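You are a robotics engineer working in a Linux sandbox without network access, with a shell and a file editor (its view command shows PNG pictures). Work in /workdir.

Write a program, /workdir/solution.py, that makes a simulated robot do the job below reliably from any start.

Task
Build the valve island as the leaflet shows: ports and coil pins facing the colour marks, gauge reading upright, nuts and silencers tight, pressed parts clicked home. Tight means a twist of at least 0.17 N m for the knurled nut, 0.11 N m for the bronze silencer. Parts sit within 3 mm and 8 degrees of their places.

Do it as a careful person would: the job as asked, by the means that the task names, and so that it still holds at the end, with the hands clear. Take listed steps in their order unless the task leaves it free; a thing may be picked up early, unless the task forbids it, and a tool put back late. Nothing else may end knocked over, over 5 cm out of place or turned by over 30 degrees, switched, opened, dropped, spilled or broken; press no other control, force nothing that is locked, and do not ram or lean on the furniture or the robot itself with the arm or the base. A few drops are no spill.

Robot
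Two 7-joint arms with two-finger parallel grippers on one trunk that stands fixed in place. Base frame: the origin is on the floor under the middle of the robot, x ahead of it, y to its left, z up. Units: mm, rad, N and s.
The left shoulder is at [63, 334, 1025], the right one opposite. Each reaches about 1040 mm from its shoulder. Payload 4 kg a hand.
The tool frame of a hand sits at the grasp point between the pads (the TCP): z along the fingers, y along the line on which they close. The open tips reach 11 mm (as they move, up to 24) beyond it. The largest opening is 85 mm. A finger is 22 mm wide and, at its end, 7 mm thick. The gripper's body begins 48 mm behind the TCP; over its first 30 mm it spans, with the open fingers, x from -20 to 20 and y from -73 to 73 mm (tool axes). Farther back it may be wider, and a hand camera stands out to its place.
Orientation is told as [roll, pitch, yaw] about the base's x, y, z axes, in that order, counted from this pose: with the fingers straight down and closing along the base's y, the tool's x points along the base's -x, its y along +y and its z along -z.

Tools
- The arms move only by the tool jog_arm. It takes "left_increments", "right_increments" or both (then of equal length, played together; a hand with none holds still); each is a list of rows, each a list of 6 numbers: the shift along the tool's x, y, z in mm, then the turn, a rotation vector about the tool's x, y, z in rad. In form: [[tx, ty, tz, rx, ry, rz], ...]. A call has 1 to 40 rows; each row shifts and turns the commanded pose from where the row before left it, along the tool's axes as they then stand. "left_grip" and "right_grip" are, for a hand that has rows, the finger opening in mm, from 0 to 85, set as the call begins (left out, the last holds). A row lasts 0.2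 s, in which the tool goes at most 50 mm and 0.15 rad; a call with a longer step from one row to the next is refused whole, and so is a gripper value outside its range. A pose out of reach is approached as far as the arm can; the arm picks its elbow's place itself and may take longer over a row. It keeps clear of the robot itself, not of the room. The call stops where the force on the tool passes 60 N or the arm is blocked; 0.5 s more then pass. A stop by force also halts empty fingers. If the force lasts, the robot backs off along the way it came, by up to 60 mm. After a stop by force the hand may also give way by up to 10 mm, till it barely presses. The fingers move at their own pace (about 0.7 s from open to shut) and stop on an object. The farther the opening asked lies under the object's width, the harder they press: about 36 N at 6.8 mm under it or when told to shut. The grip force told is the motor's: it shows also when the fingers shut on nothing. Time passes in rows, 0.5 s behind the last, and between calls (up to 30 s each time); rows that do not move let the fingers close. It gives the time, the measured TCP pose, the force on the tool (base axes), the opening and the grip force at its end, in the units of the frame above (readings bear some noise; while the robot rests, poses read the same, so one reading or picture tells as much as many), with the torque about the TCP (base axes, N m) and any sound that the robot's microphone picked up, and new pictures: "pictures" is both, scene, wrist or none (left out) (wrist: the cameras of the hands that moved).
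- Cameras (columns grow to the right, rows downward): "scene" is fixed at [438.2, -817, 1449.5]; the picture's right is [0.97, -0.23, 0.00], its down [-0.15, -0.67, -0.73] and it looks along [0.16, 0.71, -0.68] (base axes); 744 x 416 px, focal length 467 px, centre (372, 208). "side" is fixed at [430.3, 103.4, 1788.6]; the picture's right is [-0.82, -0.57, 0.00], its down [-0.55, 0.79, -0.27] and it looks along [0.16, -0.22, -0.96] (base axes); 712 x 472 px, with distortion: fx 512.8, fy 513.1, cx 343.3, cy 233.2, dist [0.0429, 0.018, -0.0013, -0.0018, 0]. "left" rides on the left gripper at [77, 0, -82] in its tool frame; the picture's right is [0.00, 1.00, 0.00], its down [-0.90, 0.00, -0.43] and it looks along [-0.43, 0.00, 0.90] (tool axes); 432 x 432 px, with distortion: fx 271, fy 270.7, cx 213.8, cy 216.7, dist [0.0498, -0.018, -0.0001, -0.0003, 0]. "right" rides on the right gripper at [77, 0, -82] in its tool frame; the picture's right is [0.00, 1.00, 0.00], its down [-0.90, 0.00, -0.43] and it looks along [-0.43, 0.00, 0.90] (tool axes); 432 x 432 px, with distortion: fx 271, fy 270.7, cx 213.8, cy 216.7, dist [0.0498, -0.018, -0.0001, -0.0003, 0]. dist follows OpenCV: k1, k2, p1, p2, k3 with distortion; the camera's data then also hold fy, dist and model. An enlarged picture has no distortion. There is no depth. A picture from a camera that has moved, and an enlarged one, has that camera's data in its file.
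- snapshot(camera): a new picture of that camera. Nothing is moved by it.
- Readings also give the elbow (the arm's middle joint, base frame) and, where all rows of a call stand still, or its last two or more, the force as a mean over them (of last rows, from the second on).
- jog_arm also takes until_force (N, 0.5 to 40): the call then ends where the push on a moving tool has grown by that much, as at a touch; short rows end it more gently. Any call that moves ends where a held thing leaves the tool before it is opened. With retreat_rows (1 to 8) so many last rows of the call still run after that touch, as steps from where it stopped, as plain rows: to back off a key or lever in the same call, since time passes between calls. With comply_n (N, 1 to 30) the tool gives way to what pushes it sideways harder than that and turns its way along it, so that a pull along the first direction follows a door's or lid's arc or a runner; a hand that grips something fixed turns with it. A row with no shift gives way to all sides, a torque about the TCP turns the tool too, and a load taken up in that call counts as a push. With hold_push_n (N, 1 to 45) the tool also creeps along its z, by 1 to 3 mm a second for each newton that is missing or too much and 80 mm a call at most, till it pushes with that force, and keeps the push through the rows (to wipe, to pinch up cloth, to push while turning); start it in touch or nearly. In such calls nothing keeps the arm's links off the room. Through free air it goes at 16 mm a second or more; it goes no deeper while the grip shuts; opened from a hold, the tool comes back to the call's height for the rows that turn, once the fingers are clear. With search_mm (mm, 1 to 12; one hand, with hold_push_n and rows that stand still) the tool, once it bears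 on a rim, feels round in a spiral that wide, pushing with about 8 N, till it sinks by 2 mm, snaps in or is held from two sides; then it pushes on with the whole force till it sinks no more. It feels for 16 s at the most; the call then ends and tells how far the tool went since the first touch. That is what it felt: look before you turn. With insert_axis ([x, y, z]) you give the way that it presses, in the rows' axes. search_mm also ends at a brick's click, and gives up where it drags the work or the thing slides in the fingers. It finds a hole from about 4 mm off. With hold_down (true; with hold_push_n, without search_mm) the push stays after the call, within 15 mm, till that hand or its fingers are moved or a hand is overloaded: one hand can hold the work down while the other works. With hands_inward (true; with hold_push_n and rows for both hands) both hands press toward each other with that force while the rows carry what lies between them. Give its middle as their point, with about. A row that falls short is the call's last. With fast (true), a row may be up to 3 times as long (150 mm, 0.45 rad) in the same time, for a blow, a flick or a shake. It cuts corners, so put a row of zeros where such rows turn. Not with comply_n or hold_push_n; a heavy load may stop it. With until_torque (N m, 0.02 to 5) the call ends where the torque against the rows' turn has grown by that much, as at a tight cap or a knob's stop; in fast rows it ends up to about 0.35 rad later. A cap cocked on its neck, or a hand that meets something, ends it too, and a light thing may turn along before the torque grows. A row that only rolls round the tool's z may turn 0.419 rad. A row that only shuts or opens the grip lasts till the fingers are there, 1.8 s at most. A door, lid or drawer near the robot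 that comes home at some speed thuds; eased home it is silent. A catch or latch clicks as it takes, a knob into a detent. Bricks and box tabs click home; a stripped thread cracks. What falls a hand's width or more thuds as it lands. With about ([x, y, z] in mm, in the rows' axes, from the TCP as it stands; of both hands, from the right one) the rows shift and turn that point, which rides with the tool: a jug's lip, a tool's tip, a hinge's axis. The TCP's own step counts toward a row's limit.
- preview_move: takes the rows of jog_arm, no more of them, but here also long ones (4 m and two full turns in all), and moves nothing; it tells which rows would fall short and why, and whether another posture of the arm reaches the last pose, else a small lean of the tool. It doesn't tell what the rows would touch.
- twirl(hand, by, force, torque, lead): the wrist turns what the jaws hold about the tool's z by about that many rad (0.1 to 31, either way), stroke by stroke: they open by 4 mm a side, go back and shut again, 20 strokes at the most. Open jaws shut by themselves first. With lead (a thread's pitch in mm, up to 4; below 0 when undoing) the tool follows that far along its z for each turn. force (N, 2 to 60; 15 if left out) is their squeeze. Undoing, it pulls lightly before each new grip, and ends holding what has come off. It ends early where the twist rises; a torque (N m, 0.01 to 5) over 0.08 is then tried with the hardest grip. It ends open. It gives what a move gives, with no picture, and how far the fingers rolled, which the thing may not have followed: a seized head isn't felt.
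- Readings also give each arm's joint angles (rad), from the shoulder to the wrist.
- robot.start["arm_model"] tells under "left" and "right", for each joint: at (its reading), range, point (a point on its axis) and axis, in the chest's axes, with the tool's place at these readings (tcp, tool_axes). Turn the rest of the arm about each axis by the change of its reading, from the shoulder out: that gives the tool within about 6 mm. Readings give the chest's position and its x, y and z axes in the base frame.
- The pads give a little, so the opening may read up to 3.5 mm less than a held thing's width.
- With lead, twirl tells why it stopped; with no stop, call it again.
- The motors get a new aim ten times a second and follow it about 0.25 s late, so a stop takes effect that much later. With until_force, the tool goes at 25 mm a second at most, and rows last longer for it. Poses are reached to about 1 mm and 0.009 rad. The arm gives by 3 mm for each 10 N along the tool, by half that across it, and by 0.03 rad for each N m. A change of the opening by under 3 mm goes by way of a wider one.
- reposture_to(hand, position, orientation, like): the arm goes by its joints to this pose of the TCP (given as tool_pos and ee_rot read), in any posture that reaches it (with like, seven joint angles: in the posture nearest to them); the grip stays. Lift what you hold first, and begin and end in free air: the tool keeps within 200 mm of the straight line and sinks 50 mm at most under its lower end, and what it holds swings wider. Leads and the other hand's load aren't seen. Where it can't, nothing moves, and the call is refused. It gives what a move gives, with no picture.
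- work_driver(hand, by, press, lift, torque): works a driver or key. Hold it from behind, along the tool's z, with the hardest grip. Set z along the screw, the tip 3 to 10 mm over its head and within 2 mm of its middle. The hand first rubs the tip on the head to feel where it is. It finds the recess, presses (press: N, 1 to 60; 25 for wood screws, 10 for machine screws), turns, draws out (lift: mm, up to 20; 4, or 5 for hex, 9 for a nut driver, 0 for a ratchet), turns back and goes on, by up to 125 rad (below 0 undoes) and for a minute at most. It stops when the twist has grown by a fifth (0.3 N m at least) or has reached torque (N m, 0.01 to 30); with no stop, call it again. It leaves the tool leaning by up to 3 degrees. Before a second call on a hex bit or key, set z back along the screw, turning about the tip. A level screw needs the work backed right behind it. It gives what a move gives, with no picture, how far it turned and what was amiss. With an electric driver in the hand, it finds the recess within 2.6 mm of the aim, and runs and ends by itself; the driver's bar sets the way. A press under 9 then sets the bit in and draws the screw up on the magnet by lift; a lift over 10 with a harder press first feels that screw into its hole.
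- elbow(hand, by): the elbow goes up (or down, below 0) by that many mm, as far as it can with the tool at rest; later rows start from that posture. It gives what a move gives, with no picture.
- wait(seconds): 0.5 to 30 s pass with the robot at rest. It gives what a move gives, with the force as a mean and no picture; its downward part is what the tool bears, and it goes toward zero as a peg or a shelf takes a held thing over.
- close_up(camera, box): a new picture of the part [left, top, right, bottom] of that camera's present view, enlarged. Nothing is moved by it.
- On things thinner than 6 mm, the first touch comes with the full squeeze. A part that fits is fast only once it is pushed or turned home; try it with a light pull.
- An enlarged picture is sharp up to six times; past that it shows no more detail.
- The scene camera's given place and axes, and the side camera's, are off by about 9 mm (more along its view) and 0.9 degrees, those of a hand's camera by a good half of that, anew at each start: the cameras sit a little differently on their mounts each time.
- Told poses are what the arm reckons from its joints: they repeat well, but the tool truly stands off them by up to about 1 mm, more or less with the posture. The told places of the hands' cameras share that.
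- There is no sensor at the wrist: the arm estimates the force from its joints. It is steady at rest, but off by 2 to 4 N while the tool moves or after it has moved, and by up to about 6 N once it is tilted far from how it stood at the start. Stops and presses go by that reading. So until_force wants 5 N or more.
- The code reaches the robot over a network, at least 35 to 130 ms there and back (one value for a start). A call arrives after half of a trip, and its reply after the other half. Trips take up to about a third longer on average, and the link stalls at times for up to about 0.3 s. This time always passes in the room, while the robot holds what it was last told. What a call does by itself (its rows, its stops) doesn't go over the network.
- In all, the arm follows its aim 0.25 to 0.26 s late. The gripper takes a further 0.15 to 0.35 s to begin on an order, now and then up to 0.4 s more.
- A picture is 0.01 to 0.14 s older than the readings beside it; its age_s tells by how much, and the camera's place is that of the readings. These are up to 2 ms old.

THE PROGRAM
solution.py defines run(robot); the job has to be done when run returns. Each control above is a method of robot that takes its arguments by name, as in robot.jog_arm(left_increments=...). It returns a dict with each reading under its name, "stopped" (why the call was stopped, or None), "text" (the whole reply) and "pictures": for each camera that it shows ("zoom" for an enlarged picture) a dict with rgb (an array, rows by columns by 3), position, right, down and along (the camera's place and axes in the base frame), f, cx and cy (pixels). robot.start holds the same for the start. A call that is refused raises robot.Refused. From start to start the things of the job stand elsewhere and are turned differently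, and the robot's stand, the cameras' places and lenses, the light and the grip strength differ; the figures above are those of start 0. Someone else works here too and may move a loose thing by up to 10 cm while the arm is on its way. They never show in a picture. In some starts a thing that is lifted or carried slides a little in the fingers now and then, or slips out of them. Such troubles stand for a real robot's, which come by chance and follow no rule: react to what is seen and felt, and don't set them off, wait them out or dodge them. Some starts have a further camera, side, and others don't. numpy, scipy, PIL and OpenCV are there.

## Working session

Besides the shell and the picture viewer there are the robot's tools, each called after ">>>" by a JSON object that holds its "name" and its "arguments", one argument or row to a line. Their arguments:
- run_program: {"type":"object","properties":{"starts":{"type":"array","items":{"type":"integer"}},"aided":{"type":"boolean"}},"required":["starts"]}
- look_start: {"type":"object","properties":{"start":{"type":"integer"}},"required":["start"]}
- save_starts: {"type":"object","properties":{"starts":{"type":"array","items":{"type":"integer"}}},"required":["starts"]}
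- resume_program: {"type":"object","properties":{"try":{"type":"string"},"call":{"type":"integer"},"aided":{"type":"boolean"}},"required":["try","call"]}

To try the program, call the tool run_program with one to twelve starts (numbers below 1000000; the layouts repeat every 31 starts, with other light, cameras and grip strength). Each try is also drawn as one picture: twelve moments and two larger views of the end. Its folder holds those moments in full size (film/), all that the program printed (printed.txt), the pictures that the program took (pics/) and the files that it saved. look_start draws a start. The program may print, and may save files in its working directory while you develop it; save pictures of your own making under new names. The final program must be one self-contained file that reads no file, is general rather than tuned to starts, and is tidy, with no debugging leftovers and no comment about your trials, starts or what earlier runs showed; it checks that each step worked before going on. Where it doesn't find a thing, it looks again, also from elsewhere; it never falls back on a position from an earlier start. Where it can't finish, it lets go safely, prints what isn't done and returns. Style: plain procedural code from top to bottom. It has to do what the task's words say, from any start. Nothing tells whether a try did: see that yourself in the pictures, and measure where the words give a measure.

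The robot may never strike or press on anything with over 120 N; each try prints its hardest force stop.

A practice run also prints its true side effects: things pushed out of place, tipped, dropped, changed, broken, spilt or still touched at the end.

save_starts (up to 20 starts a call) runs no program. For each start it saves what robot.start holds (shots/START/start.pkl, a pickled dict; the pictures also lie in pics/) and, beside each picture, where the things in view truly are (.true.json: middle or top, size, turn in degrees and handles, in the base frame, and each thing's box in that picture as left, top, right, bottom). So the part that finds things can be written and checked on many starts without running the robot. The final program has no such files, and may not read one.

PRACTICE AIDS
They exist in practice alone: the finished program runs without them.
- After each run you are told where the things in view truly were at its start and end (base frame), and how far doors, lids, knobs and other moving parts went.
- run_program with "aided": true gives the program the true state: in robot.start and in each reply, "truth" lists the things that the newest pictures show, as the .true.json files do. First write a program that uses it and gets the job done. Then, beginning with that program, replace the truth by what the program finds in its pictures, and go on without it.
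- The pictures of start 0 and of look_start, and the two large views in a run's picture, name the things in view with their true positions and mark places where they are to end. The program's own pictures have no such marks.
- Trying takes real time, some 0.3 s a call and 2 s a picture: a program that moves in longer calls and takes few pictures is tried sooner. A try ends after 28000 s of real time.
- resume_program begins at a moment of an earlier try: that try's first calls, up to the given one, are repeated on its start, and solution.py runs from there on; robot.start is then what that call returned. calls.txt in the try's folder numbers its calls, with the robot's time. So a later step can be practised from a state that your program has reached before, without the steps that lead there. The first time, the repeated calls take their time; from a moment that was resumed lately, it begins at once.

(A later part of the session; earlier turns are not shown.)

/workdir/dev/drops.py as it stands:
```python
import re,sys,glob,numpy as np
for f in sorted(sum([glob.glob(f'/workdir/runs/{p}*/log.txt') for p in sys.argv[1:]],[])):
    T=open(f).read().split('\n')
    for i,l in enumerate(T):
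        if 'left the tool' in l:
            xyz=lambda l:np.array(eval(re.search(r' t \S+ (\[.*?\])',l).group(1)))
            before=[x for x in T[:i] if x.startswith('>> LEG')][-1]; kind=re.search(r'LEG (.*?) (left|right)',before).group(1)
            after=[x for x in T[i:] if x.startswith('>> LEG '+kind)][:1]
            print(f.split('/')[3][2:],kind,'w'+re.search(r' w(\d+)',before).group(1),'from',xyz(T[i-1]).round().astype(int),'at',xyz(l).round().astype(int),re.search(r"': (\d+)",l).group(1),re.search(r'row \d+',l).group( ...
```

```bash
cd /workdir && ls && ls runs 2>/dev/null | tail -20; wc -l src/*.py; python3 dev/drops.py 021
```

```text
__pycache__
dev
good_019_dev.py
mk.sh
pics
runs
shots
solution.py
src
src_019
start0
t.py
019_start19
019_start20
019_start21
019_start22
019_start23
019_start24
019_start25
020_start19
021_start62
021_start63
021_start66
021_start67
021_start68
021_start69
021_start70
021_start71
021_start73
021_start74
021_start75
021_start76
   20 src/00_head.py
  102 src/10_geometry.py
  132 src/20_models.py
  151 src/30_arms.py
   64 src/40_pictures.py
   72 src/42_edges.py
   70 src/45_manifold.py
  296 src/50_finding.py
  334 src/60_planning.py
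  138 src/70_looking.py
  401 src/80_handling.py
  155 src/90_job.py
 1935 total
1_start67 coil w22 from [743 211 774] at [696 156 889] 24 row 9 thud -> ['[743 211 740 ] tilt0']
1_start67 coil w22 from [557  -2 773] at [589  -7 866] 19 row 7  -> ['[637  55  752  ] tilt90']
1_start67 coil w22 from [537 220 773] at [652  23 898] 30 row 25 thudthud -> []
1_start68 green valve w9 from [822 394 799] at [809 355 930] 38 row 9 thud -> ['[833 504  740  ] tilt0']
1_start68 nut w24 from [ 574 -232  769] at [ 609 -149  887] 15 row 8  -> ['[ 540 -287  740 ] tilt0']
1_start69 silencer w20 from [ 592 -151  783] at [ 695 -191  840] 8 row 7  -> ['[ 749 -529   740  ] tilt0']
1_start70 nut w24 from [ 621 -143  770] at [661 -28 889] 13 row 9 thud -> ['[ 505 -329  740 ] tilt0']
1_start70 nut w24 from [ 665 -563  769] at [ 675 -456  896] 18 row 7  -> ['[ 571  -348  740 ] tilt0']
1_start73 silencer w20 from [ 453 -336  784] at [ 636 -207  838] 9 row 9  -> ['[ 597 -229  750 ] tilt90']
1_start74 silencer w20 from [ 576 -231  783] at [ 756 -161  853] 9 row 8  -> ['[659 -96 740  ] tilt0']
1_start76 yellow valve w30 from [593 247 771] at [645  97 896] 13 row 9  -> ['[579 252 755  ] tilt90']
```

```bash
cd /workdir && cat src/00_head.py src/10_geometry.py src/20_models.py src/30_arms.py
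```

```text
"""Builds the valve island: valves and plate, coils, nuts, silencers, then gauge and coupling.

Lengths are in mm. A pose is a 4 x 4 matrix, in the base frame unless said otherwise.
"""
from functools import lru_cache

import cv2
import numpy as np
from numpy.linalg import inv, norm
from scipy.optimize import least_squares
from scipy.spatial.transform import Rotation

HANDS = ("left", "right")
SIDE = {"left": 1, "right": -1}

# All that is known of the robot and the bench; filled in as the job goes on.
world = {}


def note(*a): pass
# ---------------------------------------------------------------- geometry

def shift(x=0.0, y=0.0, z=0.0):
    pose = np.eye(4)
    pose[:3, 3] = x, y, z
    return pose


def turn(axis, degrees):
    """A turn about the x, y or z axis."""
    i, j = {"x": (1, 2), "y": (2, 0), "z": (0, 1)}[axis]
    c, s = np.cos(np.radians(degrees)), np.sin(np.radians(degrees))
    pose = np.eye(4)
    pose[i, i], pose[i, j], pose[j, i], pose[j, j] = c, -s, s, c
    return pose


def twist(six):
    """A shift and a rotation vector as one pose."""
    pose = shift(*six[:3])
    pose[:3, :3] = cv2.Rodrigues(np.array(six[3:6], float))[0]
    return pose


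def untwist(pose):
    return np.r_[pose[:3, 3], Rotation.from_matrix(pose[:3, :3]).as_rotvec()]


def apply(pose, points):
    return np.asarray(points, float) @ pose[:3, :3].T + pose[:3, 3]


def unit(vectors):
    return vectors / np.maximum(norm(vectors, axis=-1, keepdims=True), 1e-9)


def solid(lower, upper, colour, smooth=False):
    """The convex body between two rings of corners, with points sampled along its edges."""
    n = len(lower)
    corners = np.vstack([lower, upper])
    ahead = np.roll(np.arange(n), -1)
    axis = upper.mean(0) - lower.mean(0)
    normals = unit(np.vstack([np.cross(lower[ahead] - lower, upper - lower), -axis, axis]))
    offsets = np.sum(normals * np.vstack([lower, lower[0], upper[0]]), 1)
    samples = []
    for i, j in enumerate(ahead):
        for a, b, other, soft in ((i, j, n, False), (n + i, n + j, n + 1, False), (j, n + j, j, smooth)):
            edge = corners[b] - corners[a]
            count = int(np.ceil(norm(edge) / 1.5 - 0.2))
            for k in range(count):
                samples.append(np.r_[corners[a] + edge * (k + 0.5) / count, unit(edge),
                                     normals[i], normals[other], soft])
    return {"corners": corners, "normals": normals, "offsets": offsets, "colour": colour,
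            "edges": np.array(samples)}


def box(x0, x1, y0, y1, z0, z1, colour=None):
    ring = np.array([[x0, y0, 0], [x1, y0, 0], [x1, y1, 0], [x0, y1, 0]], float)
    return solid(ring + [0, 0, z0], ring + [0, 0, z1], colour)


def drum(r0, r1, z0, z1, colour=None, at=np.eye(4), sides=24):
    """A cylinder or cone about the z axis of the pose 'at'."""
    angles = np.arange(sides) * 2 * np.pi / sides
    ring = np.c_[np.cos(angles), np.sin(angles), np.zeros(sides)]
    return solid(apply(at, ring * r0 + [0, 0, z0]), apply(at, ring * r1 + [0, 0, z1]), colour, sides > 6)


def placed(solids, pose):
    """The solids' corners and faces once they stand at a pose."""
    result = []
    for body in solids:
        normals = body["normals"] @ pose[:3, :3].T
        result.append({"corners": apply(pose, body["corners"]), "normals": normals,
                       "offsets": body["offsets"] + normals @ pose[:3, 3], "colour": body["colour"]})
    return result


def moved(body, offset):
    """A solid shifted by an offset, edges and all."""
    return {**placed([body], shift(*offset))[0], "edges": body["edges"] + np.r_[offset, np.zeros(10)]}


def corners_of(solids):
    return np.vstack([body["corners"] for body in solids])


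def tilt_of(pose):
    return np.degrees(np.arccos(np.clip(pose[..., 2, 2], -1, 1)))


def hidden(points, eye, solids, shrink=0.2):
    """Which points one of the solids hides from the eye."""
    result = np.zeros(len(points), bool)
    for body in solids:
        outside = points @ body["normals"].T - body["offsets"] + shrink
        rate = (eye - points) @ body["normals"].T + 1e-9
        crossing = -outside / rate
        enters = np.where(rate < 0, crossing, 0).max(1)
        leaves = np.where(rate > 0, crossing, 1).min(1)
        result |= enters < leaves
    return result
# ---------------------------------------------------------------- the things

# The manifold's frame lies on its top at the middle station; x points away from the colour marks.
BENCH_HEIGHT = 740.0
MANIFOLD_HEIGHT = 36.0
STATIONS = (108.0, 54.0, 0.0, -54.0, -108.0)
EXHAUST_PORTS = ((26.0, -162.0), (-26.0, -162.0))
GAUGE_PORT = (26.0, -220.0)
AIR_PORT = (-30.0, -220.0)
VALVE_COLOURS = ("red", "yellow", "green", "blue")


# A part's frame lies under its middle or bore, and is turned like the manifold's once it is fitted.
def valve_solids(colour):
    solids = [box(-30, 30, -15, 15, 0, 9.5), box(-29.7, 29.7, -14.7, 14.7, 9.5, 27.8, colour),
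              drum(4.5, 4.5, 28, 58, at=shift(8)), drum(4, 4, 58, 69.5, at=shift(8)),
              drum(3, 3, 27.8, 28, at=shift(-23.3))]
    for side in (-1, 1):
        port = shift(0, 7 * side, 18) @ turn("y", -90)
        solids += [drum(5, 5, 30, 37.3, at=port), drum(5, 5, 37.3, 39.3, at=port),
                   box(-8, 20, 13 * side - 1.2, 13 * side + 1.2, 27.8, 30, colour)]
    return solids


def silencer_solids(collar):
    cone = drum(9.5, 8.5, 17, 42.4, "bronze")
    cone["edges"][cone["edges"][:, 2] > 42, -1] = True       # its top is rounded off
    return [cone, collar, drum(6.3, 6.3, 0, 8, "yellow")]


SOLIDS = {
    **{colour + " valve": valve_solids(colour) for colour in VALVE_COLOURS},
    "plate": [box(-29.7, 29.7, -14.7, 14.7, 0.3, 15.8, "black"), box(-30, 30, -15, 15, 0, 9.5, "black"),
              drum(2.8, 2.8, -0.1, 0, "black", shift(21)), drum(2.8, 2.8, -0.1, 0, "black", shift(-21))],
    "coil": [box(-16, 12, -10.8, 10.8, 0, 30, "black"), drum(5, 5, 30, 30.1, "black"), drum(5, 5, -0.1, 0, "black"),
             box(-26, -16, -3.2, 3.2, 23.2, 24), box(-26, -16, 5.1, 5.9, 7.7, 14), box(-26, -16, -5.9, -5.1, 7.7, 14)],
    "nut": [drum(11.9, 11.9, 3, 14.2, "yellow"), drum(10, 10, 0, 3, "yellow"),
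            drum(4.3, 4.3, 14.9, 15), drum(4.3, 4.3, -0.1, 0)],
    "silencer": silencer_solids(drum(10.6, 10.6, 8, 17, "yellow")),
    "coupling": [drum(11.5, 11.5, 25.5, 45.3, "blue"), drum(10.2, 10.2, 14, 25.5), drum(5, 5, 0, 14),
                 drum(9, 9, 45.3, 52), drum(5.4, 5.4, 52, 52.1, "blue")],
    "gauge": [drum(19.7, 19.7, 22, 40, "black"), drum(18.1, 18.1, 40, 40.1, "white"), drum(7, 7, 14, 22),
              drum(4, 4, 0, 14)],
}
# From close by it shows how a silencer's hexagon is turned.
CLOSE_SHAPES = {"silencer": [silencer_solids(drum(11.5, 11.5, 8, 17, "yellow", turn("z", spin), 6))
                             for spin in range(0, 60, 10)]}
KEY_COLOUR = {**{colour + " valve": colour for colour in VALVE_COLOURS}, "plate": "black", "coil": "black",
              "nut": "yellow", "silencer": "bronze", "coupling": "blue", "gauge": "white"}
COUNT = {kind: {"coil": 4, "nut": 4, "silencer": 2}.get(kind, 1) for kind in SOLIDS}
ROUND = ("nut", "silencer", "coupling", "gauge")
STEM_LENGTH = {"silencer": 8.0, "coupling": 14.0, "gauge": 14.0}
DIAL_HEIGHT = 40.0
NEEDLE_HEADING = 135.0      # where the gauge's needle rests when its dial reads upright

# What is fixed to the bench, in the manifold's frame.
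BENCH = box(-278, 226, -651, 545, -37, -36)
MANIFOLD = box(-52, 52, -250, 135, -36, 0)
BLOCK = box(-48, 67, -432, -317, -36, -16)
SCREW_TABS = [box(24, 46, -265, 151, -36, -31), box(-46, -24, -265, 151, -36, -31), box(-1, 20, -446, -303, -36, -31)]
MANIFOLD_PAINTED = ([box(-53, -43, -121, 121, -14, 0)],
                    [drum(9, 9, 0, 2, at=shift(*port)) for port in (GAUGE_PORT, AIR_PORT)],
                    [box(-15, 15, station - 9, station + 9, -1, 0) for station in STATIONS])
WALL = box(224, 400, -800, 700, -36, 900)

# The leaflet's frame lies at the middle of its lower edge, its z running up the sheet.
LEAFLET_LEAN = 15.0
LEAFLET = box(0, 3, -210, 210, 0, 303)
LEAFLET_PRINT = box(0, 1, -205, 205, 40, 303)
LEAFLET_FOOT = placed([box(0, 121, -210, 210, 0, 3)], turn("y", -LEAFLET_LEAN))[0]


# The steps of the leaflet, in its order: each part and its place in the manifold's frame.
STEPS = ([(colour + " valve", (0, y, 0)) for colour, y in zip(VALVE_COLOURS, STATIONS)]
         + [("plate", (0, STATIONS[4], 0))]
         + [("coil", (8, y, 28)) for y in STATIONS[:4]]
         + [("nut", (8, y, 58)) for y in STATIONS[:4]]
         + [("silencer", (*port, -7.7)) for port in EXHAUST_PORTS]
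         + [("gauge", (*GAUGE_PORT, -12)), ("coupling", (*AIR_PORT, -12))])

# How far above its place a part meets the rim of its pins, stem or port, and how far once it has entered.
ENTRY = {"valve": (8.0, 4.5), "plate": (8.0, 4.5), "coil": (42.0, 30.0), "nut": (12.0, 9.8),
         "silencer": (8.0, 6.8), "gauge": (13.5, 10.5), "coupling": (13.5, 10.5)}

# For screwing: the hand's lean, how far its heading may stray, its opening and fingertip height while rolling,
# the rounds that it takes, the fingertip height while tightening, and the twist that counts as tight (N m).
THREADS = {"nut": {"lean": 25, "heading": 28, "opening": 26.5, "rolling": 7.5, "rounds": 23,
                   "tightening": 7.0, "twist": 0.17},
           "silencer": {"lean": 16, "heading": 90, "opening": 21.0, "rolling": 27.0, "rounds": 17,
                        "tightening": 13.0, "twist": 0.11}}
STROKE = 36         # degrees that a tightening stroke goes to either side
FIRST_TURN = 40     # degrees that start a thread before the part is let go

# What the manifold's top shows round the places of the parts.
LANDMARKS = ([box(-15, 15, y - 9, y + 9, 0, 0.1) for y in STATIONS]
             + [drum(3, 3, 0.1, 0.2, at=shift(x, y)) for x in (-9, 0, 9) for y in STATIONS]
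             + [drum(6.5, 6.5, 0, 0.1, at=shift(*port)) for port in EXHAUST_PORTS]
             + [drum(bore + rim, bore + rim, top - 0.1, top, at=shift(*port))
                for rim, top in ((4.1, 1.4), (0, 1.5)) for port, bore in ((GAUGE_PORT, 4.3), (AIR_PORT, 5.3))])


def middle_of(kind):
    """The middle of a part's coloured body."""
    return next(body for body in SOLIDS[kind] if body["colour"])["corners"].mean(0)


def fingertip(opening):
    """How far the fingertips reach beyond the TCP."""
    return np.sqrt(57.15 ** 2 - (opening / 2 - 5) ** 2) - 32.8


def slab(half_width, lower, upper):
    """A body of one width between two cuts, each given as (from y, to y, z)."""
    rings = [np.array([[-half_width, y0, z], [half_width, y0, z], [half_width, y1, z], [-half_width, y1, z]], float)
             for y0, y1, z in (lower, upper)]
    return solid(*rings, None)


def finger_solids(opening):
    """Both fingers in the tool's frame: pad, back, knuckle, links and root."""
    tip, y = fingertip(opening), opening / 2
    finger = [box(-11, 11, y, y + 7.3, tip - 38, tip), slab(8, (y, y + 14, tip - 33), (y, y + 12, tip - 9)),
              slab(13.5, (y + 2, y + 28, tip - 44), (y + 2, y + 14, tip - 33)),
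              slab(19.5, (5, 21, -77), (y + 1, y + 15, tip - 38)),
              slab(13.5, (40, 73, -78), (y + 14, y + 28, tip - 44)), box(-20, 20, 0, 28, -78, -48)]
    return finger + placed(finger, turn("z", 180))


# The rest of the hand: palm, cable box, camera, the wrist's own camera; and rings round the last link.
HAND_BOXES = [box(-32, 32, -68, 68, -95, -72), box(-56, -37, -20, 20, -118, -82), box(37, 97, -17, 17, -118, -80),
              box(40, 85, -47, 47, -170, -138)]
HAND_RINGS = corners_of([drum(46, 50, z, z - 15, sides=14) for z in range(-95, -380, -30)])
# ---------------------------------------------------------------- arms

FINGERS_DOWN = turn("x", 180)       # the hand's camera is on the side away from the robot
UPPER_ARM = 421.0
FOREARM = 314.5
WRIST_BEHIND_TCP = 309.5
CAMERA_LEAN = 25.5
CAMERA_MOUNT = shift(77, 0, -82) @ turn("y", -CAMERA_LEAN) @ turn("z", 90)
REST_JOINTS = [-1.12, 0.61, -1.47, 1.77, 0.67, 1.27, -0.49]     # either arm at rest, its elbow up and out


def command(name, **arguments):
    reply = getattr(world["robot"], name)(**arguments)
    if "left_tool_pos" in reply:
        world["reading"] = reply
    sounds = "".join(line for line in reply["text"].splitlines() if line.startswith("heard"))
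    if "snap" in sounds:
        world["clicked"] = True
    if "pop" in sounds:
        world["sprung"] = (working_hand(), apply(tool_pose(working_hand()), [0, 0, 20]))
    return reply


def reading(hand, name):
    return np.array(world["reading"][hand + "_" + name], float)


def tool_pose(hand):
    roll, pitch, yaw = np.degrees(reading(hand, "ee_rot"))
    return shift(*reading(hand, "tool_pos")) @ turn("z", yaw) @ turn("y", pitch) @ turn("x", roll) @ turn("y", 180)


def aimed(point, heading, lean):
    """The tool at a point, its fingers leaning toward a heading, its camera on top."""
    return shift(*point) @ turn("z", heading) @ turn("y", -lean) @ FINGERS_DOWN


def shoulder(hand):
    return np.array([60.0, 330.0 * SIDE[hand], 1025.0])


def bearing(hand, point):
    way = np.asarray(point)[..., :2] - shoulder(hand)[:2]
    return np.degrees(np.arctan2(way[..., 1], way[..., 0]))


def wrapped(degrees):
    return (degrees + 180) % 360 - 180


def wrist(poses):
    return poses[..., :3, 3] - WRIST_BEHIND_TCP * poses[..., :3, 2]


def heading_of(poses):
    """Where the tool's camera would point to if the tool were set upright."""
    axes = poses[..., :3, :3] * [1, -1, -1]
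    return np.degrees(np.arctan2(axes[..., 1, 0] - axes[..., 0, 1], axes[..., 0, 0] + axes[..., 1, 1]))


def wrist_turn(hand, poses):
    """How far the last joint is turned at each pose, if the elbow stands up and out."""
    way = wrist(poses) - shoulder(hand)
    span = np.clip(norm(way, axis=-1, keepdims=True), 250, 725)
    outward = unit(np.cross([0, 0, SIDE[hand]], way))
    to_elbow = unit(outward + SIDE[hand] * np.cross(unit(way), outward))
    along = (span ** 2 + FOREARM ** 2 - UPPER_ARM ** 2) / (2 * span)
    forearm = along * unit(way) - np.sqrt(FOREARM ** 2 - along ** 2) * to_elbow
    return np.degrees(np.arctan2(*(np.sum(forearm * poses[..., :3, axis], -1) for axis in (1, 0))))


def coordinates(hand, pose, turned=None):
    """Place, lean and heading, the heading counted so that no move crosses the last joint's stop."""
    turned = wrist_turn(hand, pose) if turned is None else turned
    middle = bearing(hand, wrist(pose)) - 50 * SIDE[hand]
    heading = middle + wrapped(heading_of(pose) - turned - middle) + turned
    lean = untwist(pose @ FINGERS_DOWN @ turn("z", -heading))
    return np.r_[pose[:3, 3], lean[3:], heading]


def path_through(hand, poses, mm, rad, turned=None):
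    """The poses, with steps of at most mm and rad filled in between."""
    stages = [coordinates(hand, poses[0], turned)]
    for pose in poses[1:]:
        first = stages[-1]
        way = coordinates(hand, pose) - first
        if abs(wrapped(way[6])) < 35:
            way[6] = wrapped(way[6])
        count = int(np.ceil(max(norm(way[:3]) / mm, (norm(way[3:6]) + abs(np.radians(way[6]))) / rad) - 1e-6))
        stages += [first + way * (i + 1) / count for i in range(count)]
    return [twist(stage) @ turn("z", stage[6]) @ FINGERS_DOWN for stage in stages]


def rows_of(path):
    return [untwist(inv(a) @ b).tolist() for a, b in zip(path, path[1:])]


def rows_through(hand, poses, mm=45.0, rad=0.13):
    """The rows that take the tool from where it is through the poses."""
    last_joint = np.degrees(reading(hand, "joint angles")[6])
    return rows_of(path_through(hand, [tool_pose(hand), *poses], mm, rad, -SIDE[hand] * last_joint))


def jog(hand, rows, grip=None, **options):
    if grip is not None:
        options[hand + "_grip"] = float(np.clip(grip, 0, 85))
    for first in range(0, len(rows), 40):
        reply = command("jog_arm", **{hand + "_increments": rows[first:first + 40]}, **options)
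        if reply["stopped"]:
            break
    return reply


def still(count):
    return [[0.0] * 6] * count


def set_fingers(hand, opening):
    jog(hand, still(1), opening)


def error_to(hand, pose):
    """How far the tool is from a pose, in mm and degrees."""
    error = untwist(inv(tool_pose(hand)) @ pose)
    return norm(error[:3]), np.degrees(norm(error[3:]))


def move(hand, *poses, mm=45.0, rad=0.13, grip=None, within=3.0):
    """Goes through the poses and trims the last one. Tells whether the tool got there."""
    reply = jog(hand, rows_through(hand, poses, mm, rad) + still(1), grip)
    for _ in range(4):
        off, askew = error_to(hand, poses[-1])
        if reply["stopped"] or off > 25 or askew > 10 or (off < within and askew < within):
            break
        reply = jog(hand, rows_through(hand, poses[-1:], 10.0) + still(1))
    off, askew = error_to(hand, poses[-1])
    return not reply["stopped"] and off < 3 and askew < 3


def viewpoint(point, distance, heading, lean=CAMERA_LEAN):
    """The tool pose from which the hand's camera looks straight at a point."""
    camera = aimed([0, 0, 0], heading, lean) @ CAMERA_MOUNT
    return aimed(np.asarray(point) - apply(camera, [0, 0, distance]), heading, lean)


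def rest_pose(hand):
    return aimed([450, 400 * SIDE[hand], 1000], 0, 5)


def working_hand():
    return max(HANDS, key=lambda hand: error_to(hand, rest_pose(hand))[0])
```

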